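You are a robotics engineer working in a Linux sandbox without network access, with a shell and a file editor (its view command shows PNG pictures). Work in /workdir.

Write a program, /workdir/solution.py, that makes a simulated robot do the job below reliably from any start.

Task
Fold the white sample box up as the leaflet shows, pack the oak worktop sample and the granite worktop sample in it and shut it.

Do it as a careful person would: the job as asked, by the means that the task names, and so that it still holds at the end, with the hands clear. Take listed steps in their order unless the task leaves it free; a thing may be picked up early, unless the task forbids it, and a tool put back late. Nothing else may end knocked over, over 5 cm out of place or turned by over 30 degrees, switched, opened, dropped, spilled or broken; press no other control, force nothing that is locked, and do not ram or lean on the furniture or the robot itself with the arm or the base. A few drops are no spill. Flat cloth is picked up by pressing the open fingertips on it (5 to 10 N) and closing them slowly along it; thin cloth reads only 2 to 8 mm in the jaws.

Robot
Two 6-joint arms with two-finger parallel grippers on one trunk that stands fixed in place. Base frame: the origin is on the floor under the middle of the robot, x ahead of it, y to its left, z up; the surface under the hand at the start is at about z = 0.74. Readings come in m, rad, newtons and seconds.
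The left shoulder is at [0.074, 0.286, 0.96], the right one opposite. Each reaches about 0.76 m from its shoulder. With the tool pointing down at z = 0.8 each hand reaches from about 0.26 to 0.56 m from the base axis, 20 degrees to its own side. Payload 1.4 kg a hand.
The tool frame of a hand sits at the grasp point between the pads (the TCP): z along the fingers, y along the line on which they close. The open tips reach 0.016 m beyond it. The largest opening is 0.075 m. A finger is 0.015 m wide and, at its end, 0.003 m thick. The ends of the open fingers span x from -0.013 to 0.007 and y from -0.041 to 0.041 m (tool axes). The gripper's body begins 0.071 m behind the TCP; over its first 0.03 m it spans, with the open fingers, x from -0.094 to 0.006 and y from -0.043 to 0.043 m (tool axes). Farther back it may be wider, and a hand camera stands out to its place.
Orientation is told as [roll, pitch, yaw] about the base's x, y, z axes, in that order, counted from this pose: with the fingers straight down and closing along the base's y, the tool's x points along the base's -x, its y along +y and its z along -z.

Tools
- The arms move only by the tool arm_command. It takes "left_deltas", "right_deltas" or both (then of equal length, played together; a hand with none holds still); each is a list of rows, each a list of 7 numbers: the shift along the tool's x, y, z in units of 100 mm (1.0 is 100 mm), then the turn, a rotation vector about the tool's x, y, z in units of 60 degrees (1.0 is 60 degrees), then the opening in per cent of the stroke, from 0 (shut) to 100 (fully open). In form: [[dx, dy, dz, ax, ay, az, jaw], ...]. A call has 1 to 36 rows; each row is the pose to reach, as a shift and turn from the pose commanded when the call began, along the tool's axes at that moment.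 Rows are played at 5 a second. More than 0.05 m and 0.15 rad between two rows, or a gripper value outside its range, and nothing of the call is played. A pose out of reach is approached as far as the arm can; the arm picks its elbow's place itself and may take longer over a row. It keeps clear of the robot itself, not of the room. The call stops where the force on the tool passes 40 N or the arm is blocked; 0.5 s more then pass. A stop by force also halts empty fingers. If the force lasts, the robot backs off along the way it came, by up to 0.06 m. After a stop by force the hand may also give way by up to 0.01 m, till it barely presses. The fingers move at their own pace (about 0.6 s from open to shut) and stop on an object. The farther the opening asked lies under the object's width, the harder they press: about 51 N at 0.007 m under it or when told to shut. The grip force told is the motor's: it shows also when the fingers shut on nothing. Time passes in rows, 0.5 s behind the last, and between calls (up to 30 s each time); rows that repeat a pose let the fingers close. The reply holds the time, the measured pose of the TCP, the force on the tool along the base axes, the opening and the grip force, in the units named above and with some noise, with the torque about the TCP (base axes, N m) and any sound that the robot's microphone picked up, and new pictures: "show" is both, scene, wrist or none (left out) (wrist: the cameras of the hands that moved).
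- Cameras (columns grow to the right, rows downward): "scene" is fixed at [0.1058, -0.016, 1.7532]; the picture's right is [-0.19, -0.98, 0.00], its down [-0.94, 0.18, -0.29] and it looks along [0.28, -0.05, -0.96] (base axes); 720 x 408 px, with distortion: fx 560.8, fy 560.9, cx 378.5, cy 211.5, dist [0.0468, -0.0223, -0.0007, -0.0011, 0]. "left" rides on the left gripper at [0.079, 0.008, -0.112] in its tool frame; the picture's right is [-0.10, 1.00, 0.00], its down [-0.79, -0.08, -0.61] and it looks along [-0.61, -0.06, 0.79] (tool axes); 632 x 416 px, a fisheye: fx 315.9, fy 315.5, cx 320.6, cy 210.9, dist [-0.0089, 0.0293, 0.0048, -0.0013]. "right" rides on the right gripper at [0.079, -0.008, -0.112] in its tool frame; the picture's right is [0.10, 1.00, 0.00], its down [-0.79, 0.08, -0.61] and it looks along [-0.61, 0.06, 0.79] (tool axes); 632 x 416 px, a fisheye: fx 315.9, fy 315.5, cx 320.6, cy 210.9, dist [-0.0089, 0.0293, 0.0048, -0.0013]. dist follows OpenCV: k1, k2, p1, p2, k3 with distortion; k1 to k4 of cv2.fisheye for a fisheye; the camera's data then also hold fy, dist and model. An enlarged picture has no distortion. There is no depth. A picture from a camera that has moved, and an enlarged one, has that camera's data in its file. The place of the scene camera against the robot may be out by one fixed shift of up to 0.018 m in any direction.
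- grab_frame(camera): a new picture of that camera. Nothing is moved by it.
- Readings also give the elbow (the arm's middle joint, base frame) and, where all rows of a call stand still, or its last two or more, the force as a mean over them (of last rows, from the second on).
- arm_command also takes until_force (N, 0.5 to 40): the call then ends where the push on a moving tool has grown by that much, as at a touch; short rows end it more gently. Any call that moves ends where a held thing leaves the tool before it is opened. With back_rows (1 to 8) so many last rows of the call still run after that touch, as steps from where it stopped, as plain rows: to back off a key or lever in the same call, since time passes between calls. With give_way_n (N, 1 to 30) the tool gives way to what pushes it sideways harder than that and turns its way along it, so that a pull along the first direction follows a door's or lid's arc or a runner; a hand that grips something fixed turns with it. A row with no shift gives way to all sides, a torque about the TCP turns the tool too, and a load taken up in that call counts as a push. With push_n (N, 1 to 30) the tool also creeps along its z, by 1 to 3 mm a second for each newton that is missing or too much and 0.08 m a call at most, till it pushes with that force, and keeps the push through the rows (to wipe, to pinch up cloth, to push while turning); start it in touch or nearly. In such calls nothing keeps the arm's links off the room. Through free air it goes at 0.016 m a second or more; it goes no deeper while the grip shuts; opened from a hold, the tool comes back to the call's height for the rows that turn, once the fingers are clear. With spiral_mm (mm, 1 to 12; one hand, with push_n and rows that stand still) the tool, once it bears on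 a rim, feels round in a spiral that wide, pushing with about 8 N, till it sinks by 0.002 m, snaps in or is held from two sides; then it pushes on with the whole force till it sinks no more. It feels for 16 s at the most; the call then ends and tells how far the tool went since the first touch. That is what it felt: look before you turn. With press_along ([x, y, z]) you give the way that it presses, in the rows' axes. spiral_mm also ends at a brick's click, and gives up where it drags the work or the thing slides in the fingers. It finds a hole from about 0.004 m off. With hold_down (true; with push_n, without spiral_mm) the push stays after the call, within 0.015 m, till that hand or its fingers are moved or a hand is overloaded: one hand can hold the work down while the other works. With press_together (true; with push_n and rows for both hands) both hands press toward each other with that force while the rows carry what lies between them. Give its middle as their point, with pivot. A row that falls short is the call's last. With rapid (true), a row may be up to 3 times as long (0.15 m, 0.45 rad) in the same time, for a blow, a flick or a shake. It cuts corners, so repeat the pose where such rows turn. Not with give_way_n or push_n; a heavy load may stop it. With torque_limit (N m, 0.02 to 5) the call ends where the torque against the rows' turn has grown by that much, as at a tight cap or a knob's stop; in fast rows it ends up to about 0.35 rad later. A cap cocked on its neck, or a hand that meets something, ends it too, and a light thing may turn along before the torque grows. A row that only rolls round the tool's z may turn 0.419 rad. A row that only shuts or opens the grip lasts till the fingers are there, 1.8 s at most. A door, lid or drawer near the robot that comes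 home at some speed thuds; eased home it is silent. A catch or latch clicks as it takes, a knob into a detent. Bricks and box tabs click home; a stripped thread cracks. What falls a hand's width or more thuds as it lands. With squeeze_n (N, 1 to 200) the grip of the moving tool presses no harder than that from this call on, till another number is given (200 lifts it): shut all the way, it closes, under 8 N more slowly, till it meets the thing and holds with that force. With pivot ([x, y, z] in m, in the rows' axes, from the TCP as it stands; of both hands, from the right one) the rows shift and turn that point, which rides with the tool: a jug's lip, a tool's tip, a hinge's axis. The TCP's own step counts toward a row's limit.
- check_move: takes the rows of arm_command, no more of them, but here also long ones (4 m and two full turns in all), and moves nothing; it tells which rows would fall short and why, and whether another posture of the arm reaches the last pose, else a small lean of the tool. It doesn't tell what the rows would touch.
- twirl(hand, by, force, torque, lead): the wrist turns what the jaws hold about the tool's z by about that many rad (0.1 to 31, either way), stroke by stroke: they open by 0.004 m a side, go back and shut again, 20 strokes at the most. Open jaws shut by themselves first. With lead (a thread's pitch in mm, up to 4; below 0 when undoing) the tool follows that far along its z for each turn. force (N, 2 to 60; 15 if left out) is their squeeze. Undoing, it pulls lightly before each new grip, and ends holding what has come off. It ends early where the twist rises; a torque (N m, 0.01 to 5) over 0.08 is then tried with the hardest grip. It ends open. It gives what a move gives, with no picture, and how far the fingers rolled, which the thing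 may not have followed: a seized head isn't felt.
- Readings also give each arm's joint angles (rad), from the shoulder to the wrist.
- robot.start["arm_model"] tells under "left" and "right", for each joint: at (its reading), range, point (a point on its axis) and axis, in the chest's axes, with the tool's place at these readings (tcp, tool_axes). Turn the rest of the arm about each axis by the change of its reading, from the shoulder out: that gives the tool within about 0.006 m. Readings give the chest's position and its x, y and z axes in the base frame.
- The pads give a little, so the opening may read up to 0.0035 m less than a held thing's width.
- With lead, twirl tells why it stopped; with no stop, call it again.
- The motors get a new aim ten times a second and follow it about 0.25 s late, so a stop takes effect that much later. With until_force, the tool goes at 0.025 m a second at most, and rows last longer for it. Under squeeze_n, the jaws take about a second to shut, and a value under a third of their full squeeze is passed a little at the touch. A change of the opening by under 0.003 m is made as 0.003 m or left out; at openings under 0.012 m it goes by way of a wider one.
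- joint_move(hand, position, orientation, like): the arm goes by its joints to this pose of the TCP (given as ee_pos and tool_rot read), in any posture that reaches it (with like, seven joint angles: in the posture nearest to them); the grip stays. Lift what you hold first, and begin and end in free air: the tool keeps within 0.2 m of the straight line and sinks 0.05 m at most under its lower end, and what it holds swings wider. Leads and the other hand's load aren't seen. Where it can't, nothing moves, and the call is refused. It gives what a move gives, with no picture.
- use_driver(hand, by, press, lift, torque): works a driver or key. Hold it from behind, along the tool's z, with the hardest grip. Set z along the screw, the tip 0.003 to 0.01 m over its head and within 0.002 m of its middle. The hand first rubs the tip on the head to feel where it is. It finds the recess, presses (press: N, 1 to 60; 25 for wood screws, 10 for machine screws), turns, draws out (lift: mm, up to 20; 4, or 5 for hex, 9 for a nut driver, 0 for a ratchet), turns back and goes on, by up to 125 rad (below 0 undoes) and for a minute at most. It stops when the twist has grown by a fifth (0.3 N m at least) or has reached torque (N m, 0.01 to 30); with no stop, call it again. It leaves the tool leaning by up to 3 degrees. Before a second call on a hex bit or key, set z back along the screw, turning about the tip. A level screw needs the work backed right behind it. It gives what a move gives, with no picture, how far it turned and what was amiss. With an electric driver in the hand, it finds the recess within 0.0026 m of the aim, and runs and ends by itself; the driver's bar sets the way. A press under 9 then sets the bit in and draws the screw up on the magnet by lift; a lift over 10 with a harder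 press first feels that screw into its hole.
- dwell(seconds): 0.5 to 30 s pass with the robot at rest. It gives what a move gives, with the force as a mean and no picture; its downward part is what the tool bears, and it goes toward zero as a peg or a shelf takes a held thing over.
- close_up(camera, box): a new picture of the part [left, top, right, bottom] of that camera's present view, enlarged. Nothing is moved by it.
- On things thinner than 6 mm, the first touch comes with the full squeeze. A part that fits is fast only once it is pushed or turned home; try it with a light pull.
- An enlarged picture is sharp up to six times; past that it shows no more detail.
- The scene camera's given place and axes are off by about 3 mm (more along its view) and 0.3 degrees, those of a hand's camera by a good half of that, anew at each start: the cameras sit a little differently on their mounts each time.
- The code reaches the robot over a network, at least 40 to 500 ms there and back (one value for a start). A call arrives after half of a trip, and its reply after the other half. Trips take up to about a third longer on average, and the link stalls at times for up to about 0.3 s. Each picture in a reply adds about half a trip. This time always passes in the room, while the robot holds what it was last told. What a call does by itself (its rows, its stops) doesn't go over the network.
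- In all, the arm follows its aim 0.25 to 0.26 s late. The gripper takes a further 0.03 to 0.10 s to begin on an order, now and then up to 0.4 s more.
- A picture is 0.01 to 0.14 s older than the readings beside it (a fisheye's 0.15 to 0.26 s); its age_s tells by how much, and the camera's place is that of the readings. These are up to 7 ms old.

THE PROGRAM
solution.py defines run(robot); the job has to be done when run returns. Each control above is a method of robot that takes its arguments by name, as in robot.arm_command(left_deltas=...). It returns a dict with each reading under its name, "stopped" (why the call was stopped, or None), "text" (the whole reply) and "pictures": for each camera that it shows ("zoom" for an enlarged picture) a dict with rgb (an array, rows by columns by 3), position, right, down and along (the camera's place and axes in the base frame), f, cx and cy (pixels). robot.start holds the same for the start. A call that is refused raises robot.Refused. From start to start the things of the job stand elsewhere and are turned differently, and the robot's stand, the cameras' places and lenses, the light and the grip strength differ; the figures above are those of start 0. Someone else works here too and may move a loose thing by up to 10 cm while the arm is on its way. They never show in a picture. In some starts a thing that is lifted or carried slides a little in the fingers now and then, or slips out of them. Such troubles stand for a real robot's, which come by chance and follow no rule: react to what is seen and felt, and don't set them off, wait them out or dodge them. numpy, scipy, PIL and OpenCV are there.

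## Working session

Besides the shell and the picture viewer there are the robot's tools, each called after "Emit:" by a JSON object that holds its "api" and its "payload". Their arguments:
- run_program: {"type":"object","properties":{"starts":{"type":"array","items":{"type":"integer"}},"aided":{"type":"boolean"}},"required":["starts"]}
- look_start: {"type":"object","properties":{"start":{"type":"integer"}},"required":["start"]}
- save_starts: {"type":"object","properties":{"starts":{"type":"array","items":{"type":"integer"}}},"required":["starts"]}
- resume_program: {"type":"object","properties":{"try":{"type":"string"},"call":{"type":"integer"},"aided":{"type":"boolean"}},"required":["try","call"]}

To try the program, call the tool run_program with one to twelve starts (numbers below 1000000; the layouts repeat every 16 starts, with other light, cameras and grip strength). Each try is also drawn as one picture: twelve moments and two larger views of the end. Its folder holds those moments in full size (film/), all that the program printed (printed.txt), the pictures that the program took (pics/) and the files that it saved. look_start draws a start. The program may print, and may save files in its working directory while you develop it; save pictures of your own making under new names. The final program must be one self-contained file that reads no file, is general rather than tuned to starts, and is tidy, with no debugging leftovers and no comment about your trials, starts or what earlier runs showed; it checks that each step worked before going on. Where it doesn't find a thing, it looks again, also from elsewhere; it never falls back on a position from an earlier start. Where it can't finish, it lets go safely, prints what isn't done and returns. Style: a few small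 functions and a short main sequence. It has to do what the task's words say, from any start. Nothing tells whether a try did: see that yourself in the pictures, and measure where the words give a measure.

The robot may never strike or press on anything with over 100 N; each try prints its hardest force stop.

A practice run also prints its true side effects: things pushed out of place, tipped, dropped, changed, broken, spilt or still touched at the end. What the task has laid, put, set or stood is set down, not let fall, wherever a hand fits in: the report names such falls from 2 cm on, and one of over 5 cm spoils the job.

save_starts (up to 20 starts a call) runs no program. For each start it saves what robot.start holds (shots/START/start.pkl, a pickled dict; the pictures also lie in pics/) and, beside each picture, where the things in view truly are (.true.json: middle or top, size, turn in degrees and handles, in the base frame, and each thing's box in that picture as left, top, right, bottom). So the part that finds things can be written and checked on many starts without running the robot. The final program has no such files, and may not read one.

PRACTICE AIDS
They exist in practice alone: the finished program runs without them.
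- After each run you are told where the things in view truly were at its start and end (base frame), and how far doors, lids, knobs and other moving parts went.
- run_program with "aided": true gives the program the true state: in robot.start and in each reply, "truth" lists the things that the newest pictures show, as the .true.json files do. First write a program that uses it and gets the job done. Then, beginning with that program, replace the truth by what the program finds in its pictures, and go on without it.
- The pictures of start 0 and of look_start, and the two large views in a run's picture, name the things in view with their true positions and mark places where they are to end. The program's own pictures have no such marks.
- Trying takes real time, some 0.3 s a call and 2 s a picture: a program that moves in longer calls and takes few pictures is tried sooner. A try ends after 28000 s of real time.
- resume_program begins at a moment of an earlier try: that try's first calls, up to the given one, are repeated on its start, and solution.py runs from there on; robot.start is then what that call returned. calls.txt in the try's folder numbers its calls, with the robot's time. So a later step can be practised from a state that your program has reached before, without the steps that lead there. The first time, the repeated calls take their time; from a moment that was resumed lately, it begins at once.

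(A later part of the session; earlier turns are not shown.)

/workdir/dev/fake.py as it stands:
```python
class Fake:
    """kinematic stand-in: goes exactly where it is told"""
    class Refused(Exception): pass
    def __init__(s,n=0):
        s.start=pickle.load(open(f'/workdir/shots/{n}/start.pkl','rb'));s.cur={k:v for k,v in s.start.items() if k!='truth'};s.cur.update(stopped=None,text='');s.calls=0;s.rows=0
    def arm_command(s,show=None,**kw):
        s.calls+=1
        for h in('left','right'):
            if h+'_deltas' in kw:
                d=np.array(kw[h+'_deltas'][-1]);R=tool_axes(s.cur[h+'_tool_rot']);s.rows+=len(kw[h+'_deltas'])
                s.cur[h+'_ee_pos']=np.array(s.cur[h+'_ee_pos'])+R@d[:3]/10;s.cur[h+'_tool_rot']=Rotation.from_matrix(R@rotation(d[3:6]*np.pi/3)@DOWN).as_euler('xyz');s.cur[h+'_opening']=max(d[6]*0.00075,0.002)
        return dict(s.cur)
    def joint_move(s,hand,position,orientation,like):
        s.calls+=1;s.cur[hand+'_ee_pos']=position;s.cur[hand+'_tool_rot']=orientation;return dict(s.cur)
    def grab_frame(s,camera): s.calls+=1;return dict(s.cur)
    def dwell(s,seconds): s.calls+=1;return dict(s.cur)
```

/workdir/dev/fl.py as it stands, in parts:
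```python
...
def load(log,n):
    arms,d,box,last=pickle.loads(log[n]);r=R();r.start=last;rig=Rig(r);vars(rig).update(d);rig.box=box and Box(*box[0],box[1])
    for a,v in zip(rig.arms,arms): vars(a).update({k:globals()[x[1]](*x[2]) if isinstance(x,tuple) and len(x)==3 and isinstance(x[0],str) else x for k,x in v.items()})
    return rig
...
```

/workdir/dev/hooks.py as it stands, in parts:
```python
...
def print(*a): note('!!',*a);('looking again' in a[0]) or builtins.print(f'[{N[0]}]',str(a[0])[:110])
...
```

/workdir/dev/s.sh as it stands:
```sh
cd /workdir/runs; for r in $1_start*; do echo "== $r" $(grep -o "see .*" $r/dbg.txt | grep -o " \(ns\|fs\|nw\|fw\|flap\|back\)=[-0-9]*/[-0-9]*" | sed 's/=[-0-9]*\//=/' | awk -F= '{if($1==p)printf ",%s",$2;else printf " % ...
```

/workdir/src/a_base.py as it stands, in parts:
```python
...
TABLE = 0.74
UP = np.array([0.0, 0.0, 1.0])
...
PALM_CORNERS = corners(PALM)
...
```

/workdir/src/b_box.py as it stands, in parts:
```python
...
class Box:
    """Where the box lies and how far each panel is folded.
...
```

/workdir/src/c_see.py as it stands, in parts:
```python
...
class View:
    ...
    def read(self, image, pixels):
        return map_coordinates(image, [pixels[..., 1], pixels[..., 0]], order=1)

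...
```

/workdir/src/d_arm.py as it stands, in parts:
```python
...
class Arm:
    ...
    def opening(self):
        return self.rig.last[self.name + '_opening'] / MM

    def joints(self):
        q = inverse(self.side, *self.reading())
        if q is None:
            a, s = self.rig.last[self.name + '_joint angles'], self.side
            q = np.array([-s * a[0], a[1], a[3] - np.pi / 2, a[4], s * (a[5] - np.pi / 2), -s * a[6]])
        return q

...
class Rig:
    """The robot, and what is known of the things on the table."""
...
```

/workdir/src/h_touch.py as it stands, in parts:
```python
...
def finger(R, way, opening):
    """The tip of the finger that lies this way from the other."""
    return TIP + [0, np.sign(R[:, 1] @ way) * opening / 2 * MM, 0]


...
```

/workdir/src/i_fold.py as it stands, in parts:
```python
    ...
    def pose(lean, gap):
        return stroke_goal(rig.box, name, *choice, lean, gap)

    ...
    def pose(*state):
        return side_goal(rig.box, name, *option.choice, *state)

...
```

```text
truly, at the end (base frame, m): white sample box inside top [0.413, -0.031, 0.743], turned 5.0 degrees; white sample box wall top middle [0.42, -0.106, 0.79], turned to 91.1 degrees (shut 90.0, open 0.0); white sample box front wall middle [0.42, -0.11, 0.766], turned to 89.4 degrees (shut 90.0, open 0.0); white sample box inner wall middle [0.419, -0.103, 0.766], turned to 88.1 degrees (shut 90.0, open 0.0); white sample box left side middle [0.327, -0.04, 0.766], turned to 90.2 degrees (shut 90.0, open 0.0); white sample box left lid wing middle [0.331, -0.035, 0.768], turned to 88.1 degrees (shut 90.0, open 0.0); white sample box back wall middle [0.407, 0.044, 0.766], turned to 87.6 degrees (shut 90.0, open 0.0); white sample box lid middle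 [0.413, -0.026, 0.787], turned to 95.1 degrees (shut 90.0, open 0.0); white sample box right side middle [0.5, -0.026, 0.766], turned to 89.7 degrees (shut 90.0, open 0.0)
truly, parts that move: white sample box left front ear turns from 90 (shut) to 0 (open) degrees: -0 at the start, -27 to 161 on the way, 89.6 at the end; white sample box left side turns from 90 (shut) to 0 (open) degrees: 0 at the start, 0 to 143.7 on the way, 90.2 at the end; white sample box front wall turns from 90 (shut) to 0 (open) degrees: -0 at the start, -0 to 90.6 on the way, 89.4 at the end; white sample box wall top turns from 90 (shut) to 0 (open) degrees: -0 at the start, -0 to 97.9 on the way, 91.1 at the end; white sample box inner wall turns from 90 (shut) to 0 (open) degrees: 0 at the start, 0 to 110.2 on the way, 88.1 at the end; white sample box left back ear turns from 90 (shut) to 0 (open) degrees: 0 at the start, -27.2 to 159.9 on the way, 89.4 at the end; white sample box back wall turns from 90 (shut) to 0 (open) degrees: -0 at the start, -1.1 to 90.5 on the way, 87.6 at the end; white sample box right front ear turns from 90 (shut) to 0 (open) degrees: -0 at the start, -13.6 to 157 on the way, 89.6 at the end
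[560] done

start 42: the program ran to its end; ended at 1584 s after 497 calls; force stops 1, the hardest at 40 N; side effects: none; picture: runs/160_start42/film.png
truly, at the start (base frame, m): white sample box middle [0.489, -0.177, 0.741], turned -5.0 degrees; oak worktop sample middle [0.524, 0.298, 0.75], turned -67.0 degrees; white sample box inside top [0.489, -0.175, 0.743], turned -5.0 degrees; granite worktop sample middle [0.505, -0.484, 0.75], turned 158.0 degrees; white sample box left front ear middle [0.369, -0.269, 0.741], turned to -0.0 degrees (shut 90.0, open 0.0); white sample box left side middle [0.378, -0.167, 0.741], turned to 0.0 degrees (shut 90.0, open 0.0); white sample box front wall middle [0.48, -0.278, 0.741], turned to -0.0 degrees (shut 90.0, open 0.0); white sample box wall top middle [0.478, -0.306, 0.741], turned to -0.0 degrees (shut 90.0, open 0.0); white sample box inner wall middle [0.475, -0.333, 0.741], turned to 0.0 degrees (shut 90.0, open 0.0); white sample box left back ear middle [0.387, -0.067, 0.741], turned to 0.0 degrees (shut 90.0, open 0.0); white sample box back wall middle [0.498, -0.076, 0.741], turned to -0.0 degrees (shut 90.0, open 0.0); white sample box right front ear middle [0.591, -0.289, 0.741], turned to -0.0 degrees (shut 90.0, open 0.0); white sample box left lid wing middle [0.406, 0.031, 0.741], turned to 0.0 degrees (shut 90.0, open 0.0); white sample box right side middle [0.6, -0.187, 0.741], turned to 0.0 degrees (shut 90.0, open 0.0); short pine block middle [0.55, 0.68, 0.91], turned -5.0 degrees; white sample box lid middle [0.506, 0.019, 0.741], turned to 0.0 degrees (shut 90.0, open 0.0)
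truly, at the end (base frame, m): white sample box inside top [0.393, -0.033, 0.743], turned 4.0 degrees; white sample box wall top middle [0.398, -0.109, 0.79], turned to 92.2 degrees (shut 90.0, open 0.0); white sample box front wall middle [0.398, -0.112, 0.766], turned to 89.4 degrees (shut 90.0, open 0.0); white sample box inner wall middle [0.398, -0.105, 0.766], turned to 86.9 degrees (shut 90.0, open 0.0); white sample box left side middle [0.306, -0.041, 0.766], turned to 89.7 degrees (shut 90.0, open 0.0); white sample box left lid wing middle [0.311, -0.036, 0.768], turned to 92.2 degrees (shut 90.0, open 0.0); white sample box back wall middle [0.387, 0.042, 0.766], turned to 87.6 degrees (shut 90.0, open 0.0); white sample box lid middle [0.392, -0.028, 0.787], turned to 95.1 degrees (shut 90.0, open 0.0); short pine block middle [0.55, 0.68, 0.91], turned -5.0 degrees; white sample box right side middle [0.479, -0.029, 0.766], turned to 89.7 degrees (shut 90.0, open 0.0)
truly, parts that move: white sample box left front ear turns from 90 (shut) to 0 (open) degrees: -0 at the start, -19.4 to 160.3 on the way, 89.6 at the end; white sample box left side turns from 90 (shut) to 0 (open) degrees: 0 at the start, 0 to 142.2 on the way, 89.7 at the end; white sample box front wall turns from 90 (shut) to 0 (open) degrees: -0 at the start, -0 to 90.8 on the way, 89.4 at the end; white sample box wall top turns from 90 (shut) to 0 (open) degrees: -0 at the start, -0.1 to 98.1 on the way, 92.2 at the end; white sample box inner wall turns from 90 (shut) to 0 (open) degrees: 0 at the start, 0 to 110.6 on the way, 86.9 at the end; white sample box left back ear turns from 90 (shut) to 0 (open) degrees: 0 at the start, -19.6 to 159.4 on the way, 89.4 at the end; white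 sample box back wall turns from 90 (shut) to 0 (open) degrees: -0 at the start, -1 to 90.5 on the way, 87.6 at the end; white sample box right front ear turns from 90 (shut) to 0 (open) degrees: -0 at the start, -9.1 to 158.4 on the way, 89.6 at the end
[496] done

start 43: the program ran to its end; ended at 1518 s after 465 calls; force stops 0; side effects: none; picture: runs/160_start43/film.png
truly, at the start (base frame, m): white sample box middle [0.485, -0.135, 0.741], turned -10.0 degrees; oak worktop sample middle [0.39, 0.338, 0.75], turned 11.0 degrees; white sample box inside top [0.485, -0.133, 0.743], turned -10.0 degrees; granite worktop sample middle [0.592, -0.363, 0.75], turned -169.0 degrees; white sample box left back ear middle [0.393, -0.016, 0.741], turned to 0.0 degrees (shut 90.0, open 0.0); white sample box left lid wing middle [0.42, 0.08, 0.741], turned to 0.0 degrees (shut 90.0, open 0.0); white sample box left side middle [0.375, -0.116, 0.741], turned to 0.0 degrees (shut 90.0, open 0.0); white sample box lid middle [0.518, 0.06, 0.741], turned to 0.0 degrees (shut 90.0, open 0.0); white sample box back wall middle [0.502, -0.035, 0.741], turned to -0.0 degrees (shut 90.0, open 0.0); white sample box lid flap middle [0.534, 0.15, 0.741], turned to 0.0 degrees (shut 90.0, open 0.0); white sample box left front ear middle [0.358, -0.217, 0.741], turned to -0.0 degrees (shut 90.0, open 0.0); white sample box inner wall middle [0.458, -0.289, 0.741], turned to 0.0 degrees (shut 90.0, open 0.0); white sample box right lid wing middle [0.618, 0.045, 0.741], turned to 0.0 degrees (shut 90.0, open 0.0); white sample box wall top middle [0.462, -0.262, 0.741], turned to -0.0 degrees (shut 90.0, open 0.0); white sample box front wall middle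 [0.467, -0.234, 0.741], turned to -0.0 degrees (shut 90.0, open 0.0); white sample box right back ear middle [0.611, -0.054, 0.741], turned to 0.0 degrees (shut 90.0, open 0.0)
truly, at the end (base frame, m): white sample box inside top [0.394, -0.038, 0.743], turned 4.0 degrees; white sample box wall top middle [0.4, -0.113, 0.791], turned to 90.1 degrees (shut 90.0, open 0.0); white sample box front wall middle [0.4, -0.116, 0.766], turned to 89.4 degrees (shut 90.0, open 0.0); white sample box inner wall middle [0.399, -0.109, 0.766], turned to 89.1 degrees (shut 90.0, open 0.0); white sample box lid flap middle [0.399, -0.104, 0.764], turned to 84.6 degrees (shut 90.0, open 0.0); white sample box left side middle [0.308, -0.046, 0.766], turned to 89.7 degrees (shut 90.0, open 0.0); white sample box left lid wing middle [0.312, -0.041, 0.768], turned to 90.0 degrees (shut 90.0, open 0.0); white sample box lid middle [0.394, -0.032, 0.787], turned to 95.0 degrees (shut 90.0, open 0.0); white sample box back wall middle [0.389, 0.038, 0.766], turned to 87.6 degrees (shut 90.0, open 0.0); white sample box right lid wing middle [0.476, -0.029, 0.768], turned to 89.8 degrees (shut 90.0, open 0.0); white sample box right side middle [0.481, -0.033, 0.766], turned to 89.7 degrees (shut 90.0, open 0.0)
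truly, parts that move: white sample box left back ear turns from 90 (shut) to 0 (open) degrees: 0 at the start, -24 to 161.8 on the way, 89.5 at the end; white sample box left lid wing turns from 90 (shut) to 0 (open) degrees: 0 at the start, 0 to 92.6 on the way, 90 at the end; white sample box left side turns from 90 (shut) to 0 (open) degrees: 0 at the start, 0 to 142.5 on the way, 89.7 at the end; white sample box lid turns from 90 (shut) to 0 (open) degrees: 0 at the start, -0.8 to 95.1 on the way, 95 at the end; white sample box back wall turns from 90 (shut) to 0 (open) degrees: -0 at the start, -0.9 to 90.5 on the way, 87.6 at the end; white sample box lid flap turns from 90 (shut) to 0 (open) degrees: 0 at the start, 0 to 123.1 on the way, 84.6 at the end; white sample box left front ear turns from 90 (shut) to 0 (open) degrees: -0 at the start, -23.8 to 160.2 on the way, 89.6 at the end; white sample box inner wall turns from 90 (shut) to 0 (open) degrees: 0 at the start, 0 to 110.4 on the way, 89.1 at the end
[464] done

start 44: the program ran to its end; ended at 1759 s after 555 calls; force stops 2, the hardest at 40 N; side effects: none; picture: runs/160_start44/film.png
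truly, at the start (base frame, m): white sample box middle [0.372, -0.007, 0.741], turned 157.0 degrees; oak worktop sample middle [0.372, 0.215, 0.75], turned -11.0 degrees; white sample box inside top [0.371, -0.009, 0.743], turned 157.0 degrees; granite worktop sample middle [0.293, -0.443, 0.75], turned 84.0 degrees; white sample box right front ear middle [0.309, 0.13, 0.741], turned to -0.0 degrees (shut 90.0, open 0.0); white sample box right side middle [0.269, 0.035, 0.741], turned to 0.0 degrees (shut 90.0, open 0.0); white sample box front wall middle [0.411, 0.086, 0.741], turned to -0.0 degrees (shut 90.0, open 0.0); white sample box wall top middle [0.422, 0.112, 0.741], turned to -0.0 degrees (shut 90.0, open 0.0); white sample box inner wall middle [0.432, 0.137, 0.741], turned to 0.0 degrees (shut 90.0, open 0.0); white sample box right back ear middle [0.231, -0.058, 0.741], turned to 0.0 degrees (shut 90.0, open 0.0); white sample box lid middle [0.296, -0.19, 0.741], turned to 0.0 degrees (shut 90.0, open 0.0); white sample box back wall middle [0.333, -0.101, 0.741], turned to -0.0 degrees (shut 90.0, open 0.0); white sample box left front ear middle [0.514, 0.045, 0.741], turned to -0.0 degrees (shut 90.0, open 0.0); white sample box left side middle [0.475, -0.05, 0.741], turned to -0.0 degrees (shut 90.0, open 0.0); white sample box right lid wing middle [0.202, -0.154, 0.741], turned to 0.0 degrees (shut 90.0, open 0.0); white sample box lid flap middle [0.261, -0.274, 0.741], turned to 0.0 degrees (shut 90.0, open 0.0)
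truly, at the end (base frame, m): white sample box inside top [0.366, 0.031, 0.743], turned 172.0 degrees; white sample box wall top middle [0.376, 0.106, 0.791], turned to 89.0 degrees (shut 90.0, open 0.0); white sample box front wall middle [0.377, 0.109, 0.766], turned to 89.4 degrees (shut 90.0, open 0.0); white sample box inner wall middle [0.376, 0.102, 0.766], turned to 90.1 degrees (shut 90.0, open 0.0); white sample box lid flap middle [0.375, 0.097, 0.764], turned to 84.6 degrees (shut 90.0, open 0.0); white sample box right side middle [0.28, 0.045, 0.766], turned to 89.7 degrees (shut 90.0, open 0.0); white sample box right lid wing middle [0.284, 0.039, 0.768], turned to 91.3 degrees (shut 90.0, open 0.0); short pine block middle [0.5, 0.68, 0.91], turned -5.0 degrees; white sample box back wall middle [0.355, -0.044, 0.766], turned to 87.6 degrees (shut 90.0, open 0.0); white sample box lid middle [0.365, 0.026, 0.787], turned to 95.0 degrees (shut 90.0, open 0.0); white sample box left side middle [0.452, 0.02, 0.766], turned to 89.7 degrees (shut 90.0, open 0.0); leaflet middle [0.647, -0.157, 0.873], turned -95.0 degrees
truly, parts that move: white sample box right front ear turns from 90 (shut) to 0 (open) degrees: -0 at the start, -18.7 to 160.3 on the way, 89.6 at the end; white sample box right side turns from 90 (shut) to 0 (open) degrees: 0 at the start, 0 to 142.3 on the way, 89.7 at the end; white sample box front wall turns from 90 (shut) to 0 (open) degrees: -0 at the start, -0 to 90.7 on the way, 89.4 at the end; white sample box wall top turns from 90 (shut) to 0 (open) degrees: -0 at the start, -0.3 to 97.8 on the way, 89 at the end; white sample box inner wall turns from 90 (shut) to 0 (open) degrees: 0 at the start, -0.3 to 108.9 on the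 way, 90.1 at the end; white sample box right back ear turns from 90 (shut) to 0 (open) degrees: 0 at the start, -18.9 to 160.6 on the way, 89.5 at the end; white sample box lid turns from 90 (shut) to 0 (open) degrees: 0 at the start, -0.5 to 95 on the way, 95 at the end; white sample box back wall turns from 90 (shut) to 0 (open) degrees: -0 at the start, -2.4 to 90.5 on the way, 87.6 at the end
[554] done

start 45: the program ran to its end; ended at 1586 s after 492 calls; force stops 1, the hardest at 40 N; side effects: none; picture: runs/160_start45/film.png
truly, at the start (base frame, m): white sample box middle [0.334, -0.074, 0.741], turned 2.0 degrees; oak worktop sample middle [0.442, 0.379, 0.75], turned 140.0 degrees; white sample box inside top [0.334, -0.072, 0.743], turned 2.0 degrees; granite worktop sample middle [0.476, -0.39, 0.75], turned 40.0 degrees; white sample box front wall middle [0.338, -0.175, 0.741], turned to -0.0 degrees (shut 90.0, open 0.0); white sample box wall top middle [0.339, -0.203, 0.741], turned to -0.0 degrees (shut 90.0, open 0.0); white sample box left front ear middle [0.227, -0.181, 0.741], turned to -0.0 degrees (shut 90.0, open 0.0); white sample box inner wall middle [0.34, -0.23, 0.741], turned to 0.0 degrees (shut 90.0, open 0.0); white sample box left side middle [0.223, -0.078, 0.741], turned to 0.0 degrees (shut 90.0, open 0.0); white sample box right front ear middle [0.449, -0.172, 0.741], turned to -0.0 degrees (shut 90.0, open 0.0); white sample box right side middle [0.445, -0.069, 0.741], turned to 0.0 degrees (shut 90.0, open 0.0); white sample box back wall middle [0.33, 0.027, 0.741], turned to -0.0 degrees (shut 90.0, open 0.0); white sample box left back ear middle [0.219, 0.022, 0.741], turned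 to 0.0 degrees (shut 90.0, open 0.0); white sample box lid flap middle [0.322, 0.215, 0.741], turned to 0.0 degrees (shut 90.0, open 0.0); white sample box right back ear middle [0.441, 0.031, 0.741], turned to 0.0 degrees (shut 90.0, open 0.0); short pine block middle [0.45, 0.73, 0.91], turned -5.0 degrees
truly, at the end (base frame, m): white sample box inside top [0.348, -0.039, 0.743], turned 5.0 degrees; white sample box wall top middle [0.354, -0.114, 0.791], turned to 90.0 degrees (shut 90.0, open 0.0); white sample box front wall middle [0.354, -0.117, 0.766], turned to 89.4 degrees (shut 90.0, open 0.0); white sample box inner wall middle [0.354, -0.11, 0.766], turned to 89.1 degrees (shut 90.0, open 0.0); white sample box left side middle [0.262, -0.048, 0.766], turned to 89.7 degrees (shut 90.0, open 0.0); white sample box left lid wing middle [0.265, -0.042, 0.768], turned to 87.9 degrees (shut 90.0, open 0.0); white sample box lid middle [0.348, -0.034, 0.787], turned to 95.1 degrees (shut 90.0, open 0.0); white sample box back wall middle [0.342, 0.037, 0.766], turned to 87.6 degrees (shut 90.0, open 0.0); white sample box right side middle [0.434, -0.034, 0.766], turned to 89.7 degrees (shut 90.0, open 0.0); short pine block middle [0.45, 0.73, 0.91], turned -5.0 degrees
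truly, parts that move: white sample box front wall turns from 90 (shut) to 0 (open) degrees: -0 at the start, -0 to 90.7 on the way, 89.4 at the end; white sample box wall top turns from 90 (shut) to 0 (open) degrees: -0 at the start, -0 to 98.3 on the way, 90 at the end; white sample box left front ear turns from 90 (shut) to 0 (open) degrees: -0 at the start, -17.5 to 160.7 on the way, 89.6 at the end; white sample box inner wall turns from 90 (shut) to 0 (open) degrees: 0 at the start, 0 to 108.8 on the way, 89.1 at the end; white sample box left side turns from 90 (shut) to 0 (open) degrees: 0 at the start, 0 to 141.1 on the way, 89.7 at the end; white sample box right front ear turns from 90 (shut) to 0 (open) degrees: -0 at the start, -14 to 156.8 on the way, 89.6 at the end; white sample box right side turns from 90 (shut) to 0 (open) degrees: 0 at the start, 0 to 140.7 on the way, 89.7 at the end; white sample box back wall turns from 90 (shut) to 0 (open) degrees: -0 at the start, -1 to 90.5 on the way, 87.6 at the end
[491] done

start 47: the program ran to its end; ended at 1558 s after 493 calls; force stops 0; side effects: none; picture: runs/160_start47/film.png
truly, at the start (base frame, m): white sample box middle [0.437, -0.079, 0.741], turned 35.0 degrees; oak worktop sample middle [0.639, 0.2, 0.75], turned 90.0 degrees; white sample box inside top [0.436, -0.077, 0.743], turned 35.0 degrees; granite worktop sample middle [0.379, -0.385, 0.75], turned -175.0 degrees; short pine block middle [0.55, 0.68, 0.91], turned -5.0 degrees; white sample box lid flap middle [0.272, 0.158, 0.741], turned to 0.0 degrees (shut 90.0, open 0.0); white sample box right lid wing middle [0.405, 0.143, 0.741], turned to 0.0 degrees (shut 90.0, open 0.0); white sample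 box left front ear middle [0.405, -0.226, 0.741], turned to -0.0 degrees (shut 90.0, open 0.0); caliper slider middle [0.522, 0.844, 0.888], slid to 0.06 (shut 0.0, open 0.105); white sample box lid middle [0.325, 0.083, 0.741], turned to -0.0 degrees (shut 90.0, open 0.0)
truly, at the end (base frame, m): white sample box inside top [0.398, -0.027, 0.743], turned 4.0 degrees; white sample box wall top middle [0.404, -0.102, 0.791], turned to 90.1 degrees (shut 90.0, open 0.0); white sample box front wall middle [0.404, -0.105, 0.766], turned to 89.4 degrees (shut 90.0, open 0.0); white sample box inner wall middle [0.404, -0.098, 0.766], turned to 89.0 degrees (shut 90.0, open 0.0); white sample box lid flap middle [0.403, -0.094, 0.764], turned to 84.6 degrees (shut 90.0, open 0.0); white sample box left side middle [0.312, -0.035, 0.766], turned to 89.8 degrees (shut 90.0, open 0.0); white sample box left lid wing middle [0.316, -0.03, 0.768], turned to 89.0 degrees (shut 90.0, open 0.0); white sample box back wall middle [0.392, 0.049, 0.766], turned to 87.6 degrees (shut 90.0, open 0.0); white sample box lid middle [0.398, -0.022, 0.787], turned to 95.1 degrees (shut 90.0, open 0.0); short pine block middle [0.55, 0.68, 0.91], turned -5.0 degrees; white sample box right side middle [0.485, -0.022, 0.766], turned to 89.7 degrees (shut 90.0, open 0.0)
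truly, parts that move: white sample box lid flap turns from 90 (shut) to 0 (open) degrees: 0 at the start, 0 to 124.4 on the way, 84.6 at the end; white sample box right lid wing turns from 90 (shut) to 0 (open) degrees: 0 at the start, 0 to 89.3 on the way, 88.1 at the end; white sample box left front ear turns from 90 (shut) to 0 (open) degrees: -0 at the start, -20.5 to 160.5 on the way, 89.6 at the end; caliper slider slides from 0 (shut) to 105 (open) mm: 60 at the start, 60 to 60 on the way, 60 at the end; white sample box lid turns from 90 (shut) to 0 (open) degrees: -0 at the start, -0.5 to 95.1 on the way, 95.1 at the end; white sample box left side turns from 90 (shut) to 0 (open) degrees: 0 at the start, 0 to 142.2 on the way, 89.8 at the end; white sample box wall top turns from 90 (shut) to 0 (open) degrees: -0 at the start, -0 to 97.7 on the way, 90.1 at the end; white sample box inner wall turns from 90 (shut) to 0 (open) degrees: -0 at the start, -0 to 109.7 on the way, 89 at the end
[492] done
```

```bash
cd /workdir; sh dev/s.sh 160 8; cat src/[a-z]_*.py > solution.py; cp solution.py dev/good_160.py
```

```text
== 160_start41 fs=4,15,28,41,58,83,88 ns=20,33,47 fs=70 ns=84,89 fs=88 nw=23,46,85,93 fw=12,33,57,90 flap=24,45,55 back=18,35,88 flap=85
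[194] !! slide the box within reach: the fingers missed the card
[272] !! raise the front wall: row 8 (right hand):  40 N 
[533] !! done
[534] real 1506
== 160_start42 ns=17,27,37,52,84,89 fs=10,25,38,51,83 ns=81 fs=83 nw=24,47,87,93 fw=8,28,49,88 flap=25,45,56 back=17,36 flap=56,56,56 back=88 flap=85
[216] !! raise the front wall: row 9 (right hand):  40 N 
[437] !! pack the oak sample: the sample is not in the fingers
[496] !! done
[497] real 1440
== 160_start43 ns=18,26,36,50,84,90 fs=13,28,42,57,83 nw=23,38,59,88,93 fw=3,20,37,60,90 flap=25,46,56 back=18,35 flap=55 back=88 flap=85
[464] !! done
[465] real 1397
== 160_start44 fs=12,26,39,53,82,86 ns=16,27,42,57,84 fs=86 ns=88,81 nw=20,34,58,86,92 fw=2,18,36,60,90 flap=14,33,52 back=18,36,88 flap=85
[111] !! move the oak sample aside: row 2 (left hand):  40 N 
[243] !! raise the front wall: row 10 (left hand):  40 N 
[554] !! done
[555] real 1560
== 160_start45 fs=12,26,42,58,83,87 ns=18,31,45,60,83,88,80 nw=25,46,86,92 fw=6,29,51,90 flap=25,46,55 back=18,49,34,88 flap=85
[226] !! raise the front wall: row 10 (right hand):  40 N 
[491] !! done
[492] real 1377
== 160_start46 ns=17,29,42,58,84,89 fs=16,28,39,53,82,87,86 nw=24,39,60,88,92 fw=4,23,47,90 flap=26,45,56 back=17,34,88 flap=85
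[226] !! raise the front wall: row 9 (right hand):  40 N 
[495] !! done
[496] real 1403
== 160_start47 ns=17,31,46,84,89 fs=13,24,37,53,82,87 nw=20,34,57,86,91 fw=12,32,60,89 flap=23,42,53,58 back=18,35 flap=58 back=88 flap=85
[492] !! done
[493] real 1413
== 160_start49 ns=17,31,46,84,89 fs=8,23,40,52,82,87 nw=4,26,40,78,89,93 fw=24,48,90 flap=22,44,54 back=17,37,88 flap=85
[490] !! done
[491] real 1417
== 160_start50 ns=15,25,35,50,85,90 fs=13,27,42,60,83,88 nw=19,24,33,55,82,88,92 fw=1,4,5,16,35,61,90 flap=22,42,51 back=18,36,35,88 flap=83
[102] !! move the oak sample aside: the sample is not in the fingers
[544] !! done
[545] real 1634
== 160_start51 ns=18,31,43,58,84,89 fs=13,28,41,56,84 nw=22,36,58,88,92,92 fw=4,17,37,61,90 flap=25,45,54 back=0,19,37 flap=54,54 back=88 flap=85
[414] !! lift the lid: the box is not as it was
[495] !! done
[496] real 1553
== 160_start54 fs=0,0,7,23,36,50,61,84,88 ns=13,23,30,44,59,84,89,92 nw=19,32,38,60,87,93 fw=7,29,52,90 flap=20,36,55 back=19,35 flap=55 back=88 flap=85
[531] !! done
[532] real 1499
== 160_start55 fs=3,15,31,45,82,87 ns=20,28,42,59,84,88,91,81 nw=21,32,55,86,92 fw=2,26,48,91 flap=25,44,48,55 back=19,36 flap=54 back=88 flap=85
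[278] !! raise the front wall: row 10 (right hand):  40 N 
[430] !! fold the far wing up: row 9 (left hand):  40 N 
[560] !! done
[561] real 1607
```

View /workdir/runs/160_start50/film.png

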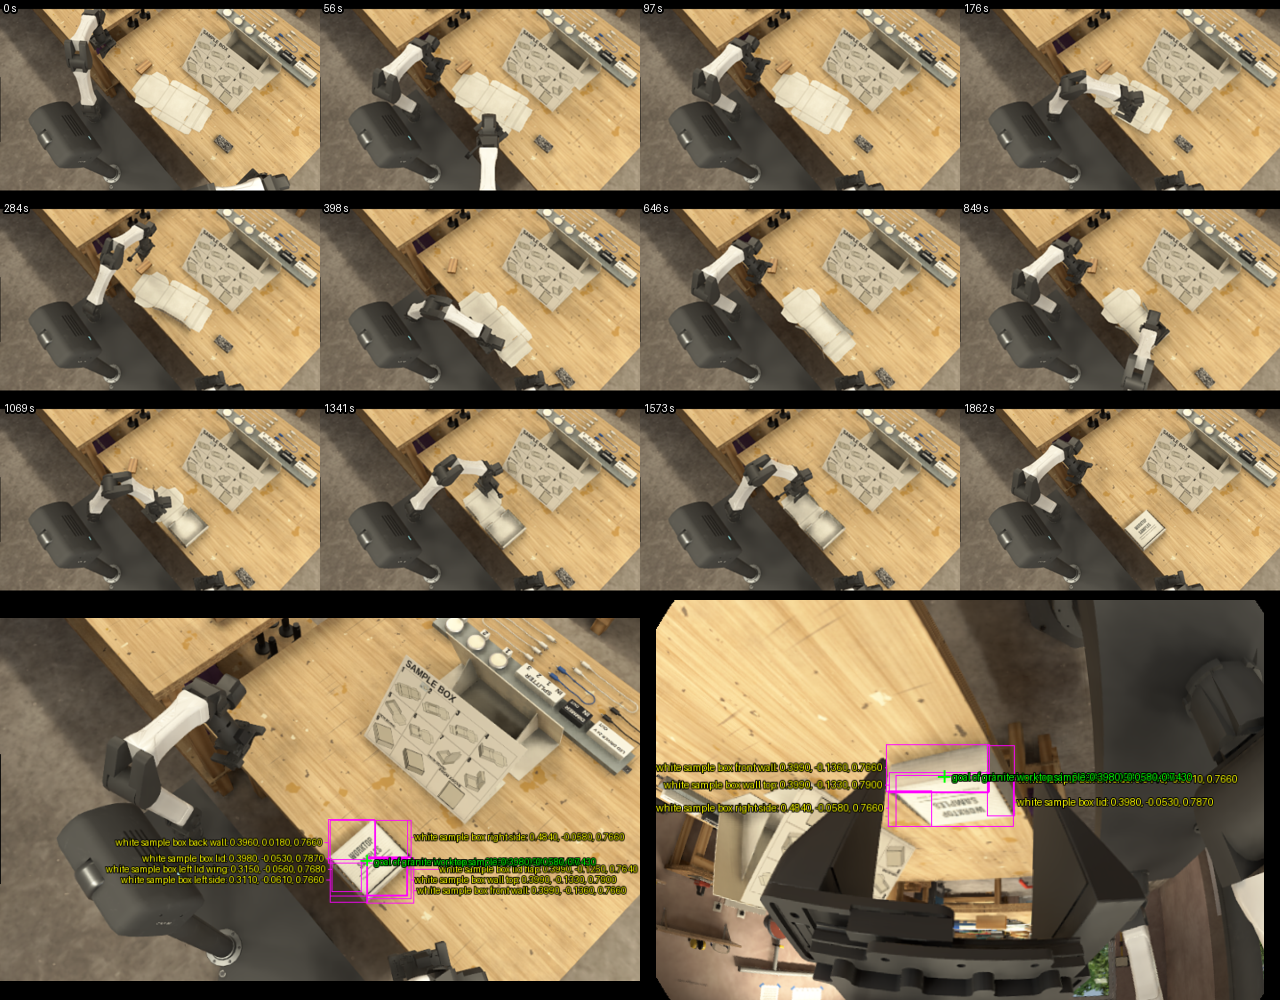

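```bash
cd /workdir/runs; for r in 160_start41 160_start42 160_start44 160_start45 160_start46 160_start55; do echo == $r; grep -B2 -A3 "STOP" $r/dbg.txt | cut -c1-220; done; cat ../src/h_touch.py
```

```text
== 160_start41
[250] see nfe=88/88 moved [-3.1 -1.3 -0.8] err [16.6 -4.3] -0.5 0.98 0.94
[265] see fs=75/88* ffe=85/85 moved [-0.5  0.6 -0.4] err [16.5 -3.3] -0.6 0.88 0.82
[272] STOP stopped in row 8 (right hand): the force on the tool passed its limit at 40 N (the reading ['move', 'play', 'play']
[272] !! raise the front wall: stopped in row 8 (right hand): the force on the tool passed its limit at 40 N (the readings are from after the stop); the commanded pose is now the measured one; looking again
[282] see front=3/1 top=-2/0 moved [ 3.5 -5.3 -0. ] err [15.9 -4.9] -0.5 0.96 0.94
[286]  align take l [0. 0. 0.] [-1.2 -4.   0.1 -0.2 -0.2 -0.1] err [15.1 -7.6] -0.4
--
[301] see front=41/40 top=49/51 moved [3.5 2.3 1.1] err [16.6 -5.3] -0.3 0.95 0.85
[307]  align roll_front r [-5.1 -0.7 -0.3] [-0.5  0.4 -1.1 -0.  -0.6 -0.1] err [14.9 -4.7] -0.6
[309] STOP stopped in row 9 (right hand): the held thing left the tool; the commanded pose is now the ['move', 'play', 'play']
[311] STOP stopped in row 2 (right hand): the held thing left the tool; the commanded pose is now the ['move', 'play', 'play']
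[312] STOP stopped in row 5 (right hand): the held thing left the tool; the commanded pose is now the ['move', 'play', 'play']
[316] ['heard: click, click']
[325] see front=89/89 top=72/91* moved [-0.2  2.5 -0.7] err [16.7 -4.1] -1.3 0.96 0.89
[340] see nbe=87/88 moved [-3.   3.7  1.6] err [14.6 -3.2] -0.5 0.96 0.95
== 160_start42
[194] see nfe=88/88 moved [ 2.3 -1.9 -0.8] err [ 6.2 -0.8] -0.1 0.93 0.80
[209] see ffe=86/87 moved [-1.  -0.  -0.2] err [ 5.2 -0.5] -0.4 0.94 0.80
[216] STOP stopped in row 9 (right hand): the force on the tool passed its limit at 40 N (the reading ['move', 'play', 'play']
[216] !! raise the front wall: stopped in row 9 (right hand): the force on the tool passed its limit at 40 N (the readings are from after the stop); the commanded pose is now the measured one; looking again
[226] see front=-0/1 top=1/-0 ns=87/81* moved [-2.1 -2.1 -0.1] err [ 4.8 -0.7] -0.0 0.71 0.92
[245] see front=41/45 top=56/45* fs=88/83* moved [ 1.1 -1.9 -0.3] err [ 6.9 -1.3] -0.9 0.84 0.77
[251]  align roll_front r [-4.7  5.4 -0. ] [ 0.4 -0.8  0.2  0.  -0.6  0.2] err [3.9 4.1] -0.8
[253] STOP stopped in row 9 (right hand): the held thing left the tool; the commanded pose is now the ['move', 'play', 'play']
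[258] ['heard: click, click']
[267] see front=88/89 top=65/92* inner=1/87* moved [ 2.1 -5.4 -0.2] err [ 6.1 -1.3] -0.0 0.85 0.78
[282] see nbe=86/87 moved [-3.4 -2.7 -0.6] err [ 4.2 -0.3] -0.6 0.83 0.90
--
[432] oak none [0.408, 0.373, 0.75]
[434] oak [420. 376.  90.] err [12.  3.] 0
[437] STOP stopped in row 10 (left hand): the held thing left the tool; the commanded pose is now the ['move', 'play', 'play']
[437] !! pack the oak sample: the sample is not in the fingers; looking again
[444] see flap=51/56* moved [-0.3 -0.4 -0.3] err [ 5.  -0.6] -0.9 0.91 0.87
[446] oak [408. 296.  96.] err [9. 4.] 0
== 160_start44
[105] see fs=83/82 ffe=-5/-4 fbe=-5/-5 moved [-15.2   1.5   3.9] err [-14.2  -1. ] 1.6 0.98 0.88
[108] oak [352. 216. 171.] err [-20.   1.] 2
[111] STOP stopped in row 2 (left hand): the force on the tool passed its limit at 40 N (the readings ['move', 'play', 'play']
[111] !! move the oak sample aside: stopped in row 2 (left hand): the force on the tool passed its limit at 40 N (the readings are from after the stop); the commanded pose is now the measured one; looking again
[116] oak [460. 436.  90.] err [-22.   2.] 2
[127] see  moved [50.8 34.  13.8] err [-14.6   2.2] 0.9 0.98
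--
[221] see nfe=88/88 moved [0.7 1.8 0.6] err [-16.2   3.8] 1.3 0.95 0.98
[236] see ffe=84/84 moved [-2.9  1.2  0.5] err [-15.6   2.7] 1.0 0.93 0.98
[243] STOP stopped in row 10 (left hand): the force on the tool passed its limit at 40 N (the reading ['move', 'play', 'play']
[243] !! raise the front wall: stopped in row 10 (left hand): the force on the tool passed its limit at 40 N (the readings are from after the stop); the commanded pose is now the measured one; looking again
[253] see front=1/0 top=-2/-0 ns=88/81* moved [-3.2  3.8  0.6] err [-17.7   2.9] 1.1 0.84 0.98
[263]  align hold r [0. 0. 0.] [-3.9 -2.6 -0.5 -0.8  0.1 -0.8] err [-16.3  -1.3] 0.5
[272] see front=45/45 top=44/43 moved [0.9 5.1 0.5] err [-16.4   3.8] 1.0 0.92 0.98
[280] STOP stopped in row 9 (left hand): the held thing left the tool; the commanded pose is now the  ['move', 'play', 'play']
[282] STOP stopped in row 6 (left hand): the held thing left the tool; the commanded pose is now the  ['move', 'play', 'play']
[284] STOP stopped in row 8 (left hand): the held thing left the tool; the commanded pose is now the  ['move', 'play', 'play']
[295] ['heard: click, click']
[302] see front=89/89 top=66/89* moved [ 2.8 -3.7  0.1] err [-17.    3.8] 1.1 0.96 0.98
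[317] see nbe=86/88 moved [-5.7 -5.6 -0.8] err [-16.2  -0.9] 1.1 0.94 0.87
== 160_start45
[219] see ffe=86/86 moved [-0.8 -0.4 -0.1] err [-6.1 -0.7] -0.4 0.94 0.95
[223]  align take l [0. 0. 0.] [ 2.9 -4.1 -0.5  0.1  0.1 -0. ] err [-3.1 -2. ] -0.2
[226] STOP stopped in row 10 (right hand): the force on the tool passed its limit at 40 N (the readin ['move', 'play', 'play']
[226] !! raise the front wall: stopped in row 10 (right hand): the force on the tool passed its limit at 40 N (the readings are from after the stop); the commanded pose is now the measured one; looking again
[236] see front=1/1 top=-2/0 ns=85/80* moved [-7.8 -4.  -0.6] err [-9.9 -1.1] -1.8 0.87 0.93
[238]  align reach_under_front r [8.1 1.5 0.7] [-0.1  0.3 -0.2 -0.  -0.1  0. ] err [-1.8  0.4] -1.1
--
[246]  align hold l [0. 0. 0.] [ 4.9  2.9 -0.8  0.7  0.1 -0.3] err [-1.8  3.4] -1.1
[255] see front=42/45 top=45/38* moved [-2.7 -5.7  0.6] err [-5.5 -2.3] -0.6 0.90 0.90
[264] STOP stopped in row 5 (right hand): the held thing left the tool; the commanded pose is now the ['move', 'play', 'play']
[271] ['heard: click, click']
[280] see front=90/89 top=5/90* inner=66/89* moved [-1.  -4.2  0.1] err [-7.4 -3.2] -0.4 0.93 0.81
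[295] see nbe=86/87 moved [-3.5 -2.9 -0.7] err [-6.8  0.6] -0.8 0.90 0.98
== 160_start46
[221]  align reach_under_front r [4.3 1.4 0.8] [-0.2  0.3 -0.5  0.2 -0.  -0. ] err [3.  1.1] 1.0
[223]  align take l [0. 0. 0.] [ 4.5 -1.   0.   0.1  0.   0.6] err [3.  1.1] 1.0
[226] STOP stopped in row 9 (right hand): the force on the tool passed its limit at 40 N (the reading ['move', 'play', 'play']
[226] !! raise the front wall: stopped in row 9 (right hand): the force on the tool passed its limit at 40 N (the readings are from after the stop); the commanded pose is now the measured one; looking again
[236] see front=1/1 top=-2/0 moved [-5.5 -6.1 -0.7] err [-1.5 -1. ] 0.3 0.91 0.92
[238]  align reach_under_front r [5.5 2.5 0.6] [ 0.3  0.9 -0.8  0.2 -0.1 -0. ] err [4.  1.5] 0.9
[240]  align take l [0. 0. 0.] [ 5.2 -0.1 -0.1  0.1  0.1  0.6] err [4.  1.5] 0.9
[255] see front=46/45 top=51/44* fs=90/86* moved [-3.5 -6.   0.1] err [-1.4 -3.5] 0.1 0.78 0.88
[264] STOP stopped in row 5 (right hand): the held thing left the tool; the commanded pose is now the ['move', 'play', 'play']
[266] STOP stopped in row 2 (right hand): the held thing left the tool; the commanded pose is now the ['move', 'play', 'play']
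[277] ['heard: click, click']
[284] see front=86/89 top=74/90* moved [-0.4  0.1 -0.5] err [-1.3 -0.8] -0.5 0.95 0.89
[290]  align take l [-3.8 -1.4 -0.3] [-0.1 -0.4  0.4 -0.1 -0.1  0. ] err [-2.6 -1.6] -0.4
== 160_start55
[271] see ffe=87/87 moved [-0.3 -1.8 -0.2] err [-15.4  -5.9] -0.5 0.90 0.85
[275]  align take l [0. 0. 0.] [ 3.6 -3.   0.2  0.1  0.1  0.6] err [-13.2  -5.3] 0.3
[278] STOP stopped in row 10 (right hand): the force on the tool passed its limit at 40 N (the readin ['move', 'play', 'play']
[278] !! raise the front wall: stopped in row 10 (right hand): the force on the tool passed its limit at 40 N (the readings are from after the stop); the commanded pose is now the measured one; looking again
[288] see front=0/1 top=2/1 ns=85/81* moved [-1.8 -3.7  0.1] err [-15.1  -6. ] -0.6 0.66 0.92
[292]  align take l [0. 0. 0.] [ 5.2 -2.2 -0.1  0.1  0.2  0.3] err [-11.8  -4.9] -0.4
[307] see front=43/45 top=46/42* moved [-0.5 -5.8 -0.2] err [-14.3  -7.7] -0.5 0.82 0.88
[313]  align roll_front r [-0.2  4.   0.3] [ 0.1  1.1 -1.4  0.2 -0.5 -0.1] err [-16.3  -3.9] -0.6
[315] STOP stopped in row 10 (right hand): the held thing left the tool; the commanded pose is now th ['move', 'play', 'play']
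[317] STOP stopped in row 5 (right hand): the held thing left the tool; the commanded pose is now the ['move', 'play', 'play']
[321] ['heard: click, click']
[330] see front=87/89 top=68/91* moved [ 0.2 -2.5 -0.3] err [-16.1  -6.4] -0.8 0.90 0.78
[345] see nbe=86/88 moved [-1.7 -2.4 -0. ] err [-16.8  -5. ] -0.9 0.80 0.82
--
[418] see nw=90/92 moved [-2.  -0.4 -0.1] err [-16.   -3.6] -0.1 0.93 0.95
[425] see  moved [29.9 -2.3 -0.1] err [-14.9  -2.9] -0.3 0.85 0.85
[430] STOP stopped in row 9 (left hand): the force on the tool passed its limit at 40 N (the readings ['move', 'play', 'play']
[430] !! fold the far wing up: stopped in row 9 (left hand): the force on the tool passed its limit at 40 N (the readings are from after the stop); the commanded pose is now the measured one; looking again
[436] see fw=2/2 moved [ 0.9 -0.1  0.3] err [-14.6  -4.4] -0.7 0.92 0.86
[445] see fw=26/26 moved [ 0.7  1.2 -0.3] err [-15.   -4.1] -0.9 0.92 0.90
# ---------------------------------------------------- holding and gripping card

def leading(R, way):
    """The point of the shut fingertips that comes first when they move this way."""
    return TIP + np.clip(8 * R.T @ way, -1, 1) * [8, 3, 0] * MM


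def finger(R, way, opening):
    """The tip of the finger that lies this way from the other."""
    return TIP + [0, np.sign(R[:, 1] @ way) * opening / 2 * MM, 0]


def touch_down(goal, force):
    """Goals that bring the tool gently down on a place and press there."""
    return goal.up(8 * MM), Goal(), goal.up(-5 * MM).but(rows=3), Goal(), goal.but(push=-UP * force, rows=3)


def hold(arm, spots, force, away, leans=(15, 25, 35, 0), busy=None, steady=False, spins=(0, 90, 180, 270)):
    """Press the box down at one of the spots with the shut fingers, the hand leaning away along its y."""
    rig, points = arm.rig, obstacles(arm.rig)

    def pose(spot, lean, heading, spin):
        way = about(UP, heading) @ rig.box.way(0, away, 0)
        R = frame(-UP * cos(lean) - way * sin(lean), way) @ about(UP, spin)
        return Goal(rig.box.at(*spot), R, 0, tip=leading(R, -UP))

    def options():
        for choice in itertools.product(spots, leans, (0, -30, 30, -60, 60), spins):
            goal, (spot, lean, heading, _) = pose(*choice), choice
            cost = spots.index(spot) / 20 + abs(lean - leans[0]) / 150 + abs(heading) / 300
            cost += max(0, 1.5 * force - arm.strength(goal)) / 10
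            yield Option(arm, choice, cost, [(goal.up(0.07), points), (goal, points)])

    choice = choose(options(), body(arm.other) if busy is None else busy).choice
    travel(arm, pose(*choice).up(0.07))
    align(arm, steady)
    goal = pose(*choice)
    arm.move(*touch_down(goal, min(force, 0.65 * arm.strength(goal))))


def lift_off(arm, height=0.07):
    start = arm.relax()
    arm.move(start.but(rows=4), Goal(), start.up(height))


def grip_goal(box, name, spot, into, skew, flip):
    """The pose that grips a panel at a spot, the fingers pointing into it, but for a skew."""
    point, R = box.on(name, *spot)
    way = about(UP, skew) @ [*into, 0]
    return Goal(point, frame(R @ way, R @ np.cross(way, UP) * flip), tip=TCP)


def grip_options(arm, shapes, name, spots, into, skews=(0, -15, 15, -30, 30), cost=lambda skew, flip: abs(skew) / 60):
    """Ways to grip a panel and to keep hold of it while the box goes through these shapes."""
    clouds = [obstacles(arm.rig, box=shape) for shape in shapes]
    for spot, skew, flip in itertools.product(spots, skews, (1, -1)):
        choice = name, spot, into, skew, flip
        stations = [(grip_goal(shape, *choice), points) for shape, points in zip(shapes, clouds)]
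        ends = [(goal.back(0.045), points) for goal, points in (stations[0], stations[-1])]
        yield Option(arm, choice, cost(skew, flip) + spots.index(spot) / 20, ends + stations)


def take(option, angles, jaw, steady=False):
    """Grip the card as planned, bringing it to these angles; returns the grip's pose as a function of the folds."""
    arm = option.arm

    def pose(angles):
        return grip_goal(arm.rig.box.folded(angles), *option.choice)

    def astride():
        return pose(angles).but(point=(pose(angles).point + pose({}).point) / 2, jaw=jaw)

    start = astride().back(0.045)
    travel(arm, start.up(0.04) if start.R[2, 2] > -0.8 else start)
    align(arm, steady)
    arm.move(astride().back(0.045), astride().but(rows=3), Goal(), pose(angles).but(jaw=0, rows=3), Goal(rows=3))
    if arm.opening() < 1:
        raise Setback('the fingers missed the card')
    return pose


def letting_go(goal, jaw=32):
    """Goals that open the fingers and draw them off the card."""
    return Goal(jaw=jaw), Goal(rows=2), goal.back(0.048)


def let_go(rig):
    """After a setback: end all pushes, open the fingers and draw the hands back."""
    for arm in rig.arms:
        if parked(arm):
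            continue
        start = arm.relax()
        for goals in ((start, Goal(jaw=OPEN * (arm.opening() > 1)), Goal(rows=3)),
                      (start.back(0.04).up(0.01),), (start.back(0.04).up(0.06),)):
            with contextlib.suppress(Setback):
                arm.move(*goals, squeeze_n=200)
```

```bash
cd /workdir/runs; grep -c "raise the front wall: stopped" 14[23]_*/dbg.txt | grep -v ":0"; cd ../dev; cat > /tmp/t10.py <<'EOF'
exec(open('v0.py').read());exec(open('fake.py').read())
import pickle,glob,re
def plain_restore(run,n):
    log=pickle.load(open(f'/workdir/runs/{run}/log.pkl','rb'));arms,d,box,last=pickle.loads(log[n])
    class Rb: start=last
    rig=Rig(Rb);d.pop('bare');vars(rig).update(d);rig.box=box and Box(*box[0],box[1])
    for a,v in zip(rig.arms,arms): vars(a).update({k:globals()[x[1]](*x[2]) if isinstance(x,tuple) and len(x)==3 and isinstance(x[0],str) else x for k,x in v.items()})
    return rig
np.set_printoptions(precision=1,suppress=True,linewidth=200)
if __name__=='__main__':
  for run,n in (('160_start41',272),('160_start42',216),('160_start44',243),('160_start45',226),('160_start46',226),('160_start55',278)):
    for k in (n-1,n):
        rig=plain_restore(run,k);a=rig.front_arm;B=rig.box;p,R=a.pose();t=p+R@finger(R,-UP,a.opening())
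        print(run,k,'tip',B.axes.T@(t-B.centre)*1e3,'F',B.axes.T@rig.last[a.name+'_force'],'z',B.axes.T@R[:,2],'x',B.axes.T@R[:,0],'palm',((PALM_CORNERS@R.T+p)[:,2].min()-TABLE)*1e3,'q',a.joints().round(2), 'fix',a.fix[:3]*1e3)
EOF
cp /tmp/t10.py rs.py; python3 rs.py; sed -n '225,228p' ../runs/160_start45/calls.txt | cut -c1-300
```

```text
142_start4/dbg.txt:2
143_start16/dbg.txt:1
143_start17/dbg.txt:2
143_start23/dbg.txt:1
143_start36/dbg.txt:2
160_start41 271 tip [   3.6 -193.2   56.8] F [-0.7  0.2  1.4] z [ 0.4  0.7 -0.5] x [-0.9  0.3 -0.2] palm 81.94168104974375 q [-0.2  0.6  0.6  0.1  0.9  0.2] fix [-0.5 -0.9  3.5]
160_start41 272 tip [   0.2 -188.8    8.7] F [-1.8  0.4 -0.2] z [ 0.4  0.7 -0.5] x [-0.9  0.4 -0.3] palm 32.29006667753276 q [-0.2  0.7  0.7 -0.2  1.   0.2] fix [-0.5 -0.9  3.5]
160_start42 215 tip [  -1.4 -195.6   53.8] F [-0.8 -0.6  1.6] z [ 0.4  0.7 -0.5] x [-0.9  0.3 -0.3] palm 78.77562718208719 q [-0.2  0.5  0.7 -0.1  0.9  0.1] fix [0.1 0.1 1.4]
160_start42 216 tip [  -3.2 -180.3    6.5] F [-0.1 -0.3 -0.3] z [ 0.4  0.7 -0.5] x [-0.9  0.4 -0.2] palm 30.467631185018828 q [-0.1  0.7  0.7 -0.3  0.9  0.2] fix [0.1 0.1 1.4]
160_start44 242 tip [  -3.  -195.7   50.2] F [-1.2  1.2  1. ] z [ 0.4  0.7 -0.5] x [-0.9  0.3 -0.3] palm 74.81532508317711 q [ 0.2  0.4  0.9 -0.2 -0.9 -0.1] fix [-0.1 -0.8 -0.3]
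160_start44 243 tip [   1.  -182.3    7.1] F [-0.7  0.   0.5] z [ 0.5  0.7 -0.5] x [-0.9  0.4 -0.3] palm 31.11840733205962 q [ 0.2  0.6  0.9 -0.6 -0.9 -0.2] fix [-0.1 -0.8 -0.3]
160_start45 225 tip [  -2.9 -193.7   51.5] F [-0.1  1.   1.4] z [ 0.2  0.8 -0.6] x [-1.   0.2 -0.1] palm 81.07839987719423 q [-0.2  0.5  0.7  0.3  0.9 -0.2] fix [-0.6 -0.4 -0.2]
160_start45 226 tip [   1.  -175.     6.7] F [ 1.  -0.4 -0.2] z [ 0.2  0.8 -0.6] x [-1.   0.2 -0.1] palm 35.55025556253377 q [-0.1  0.6  0.7  0.   0.9 -0.1] fix [-0.6 -0.4 -0.2]
160_start46 225 tip [  -5.1 -195.1   52.8] F [-0.4  0.6  1.5] z [ 0.4  0.7 -0.5] x [-0.9  0.4 -0.3] palm 76.96242080336869 q [-0.2  0.5  0.7 -0.1  0.9  0.2] fix [-0.2  0.3 -0.5]
160_start46 226 tip [   1.8 -186.3    9. ] F [-0.1  0.7  0.2] z [ 0.4  0.7 -0.5] x [-0.9  0.4 -0.3] palm 32.67124044707781 q [-0.2  0.7  0.7 -0.3  0.9  0.3] fix [-0.2  0.3 -0.5]
160_start55 277 tip [  -5.2 -197.4   53.1] F [-0.5 -0.1  1.6] z [ 0.4  0.7 -0.5] x [-0.9  0.4 -0.3] palm 77.74781975267797 q [-0.2  0.5  0.8 -0.1  0.9  0.2] fix [-0.1 -0.3  0.2]
160_start55 278 tip [  -2.6 -175.9    7.9] F [ 0.  -1.4  0.1] z [ 0.4  0.7 -0.5] x [-0.9  0.4 -0.3] palm 32.15503476128989 q [-0.1  0.7  0.8 -0.4  0.9  0.3] fix [-0.1 -0.3  0.2]
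225 724.8 s arm_command
226 727.3 s arm_command
227 729.8 s arm_command
228 731.0 s arm_command
```

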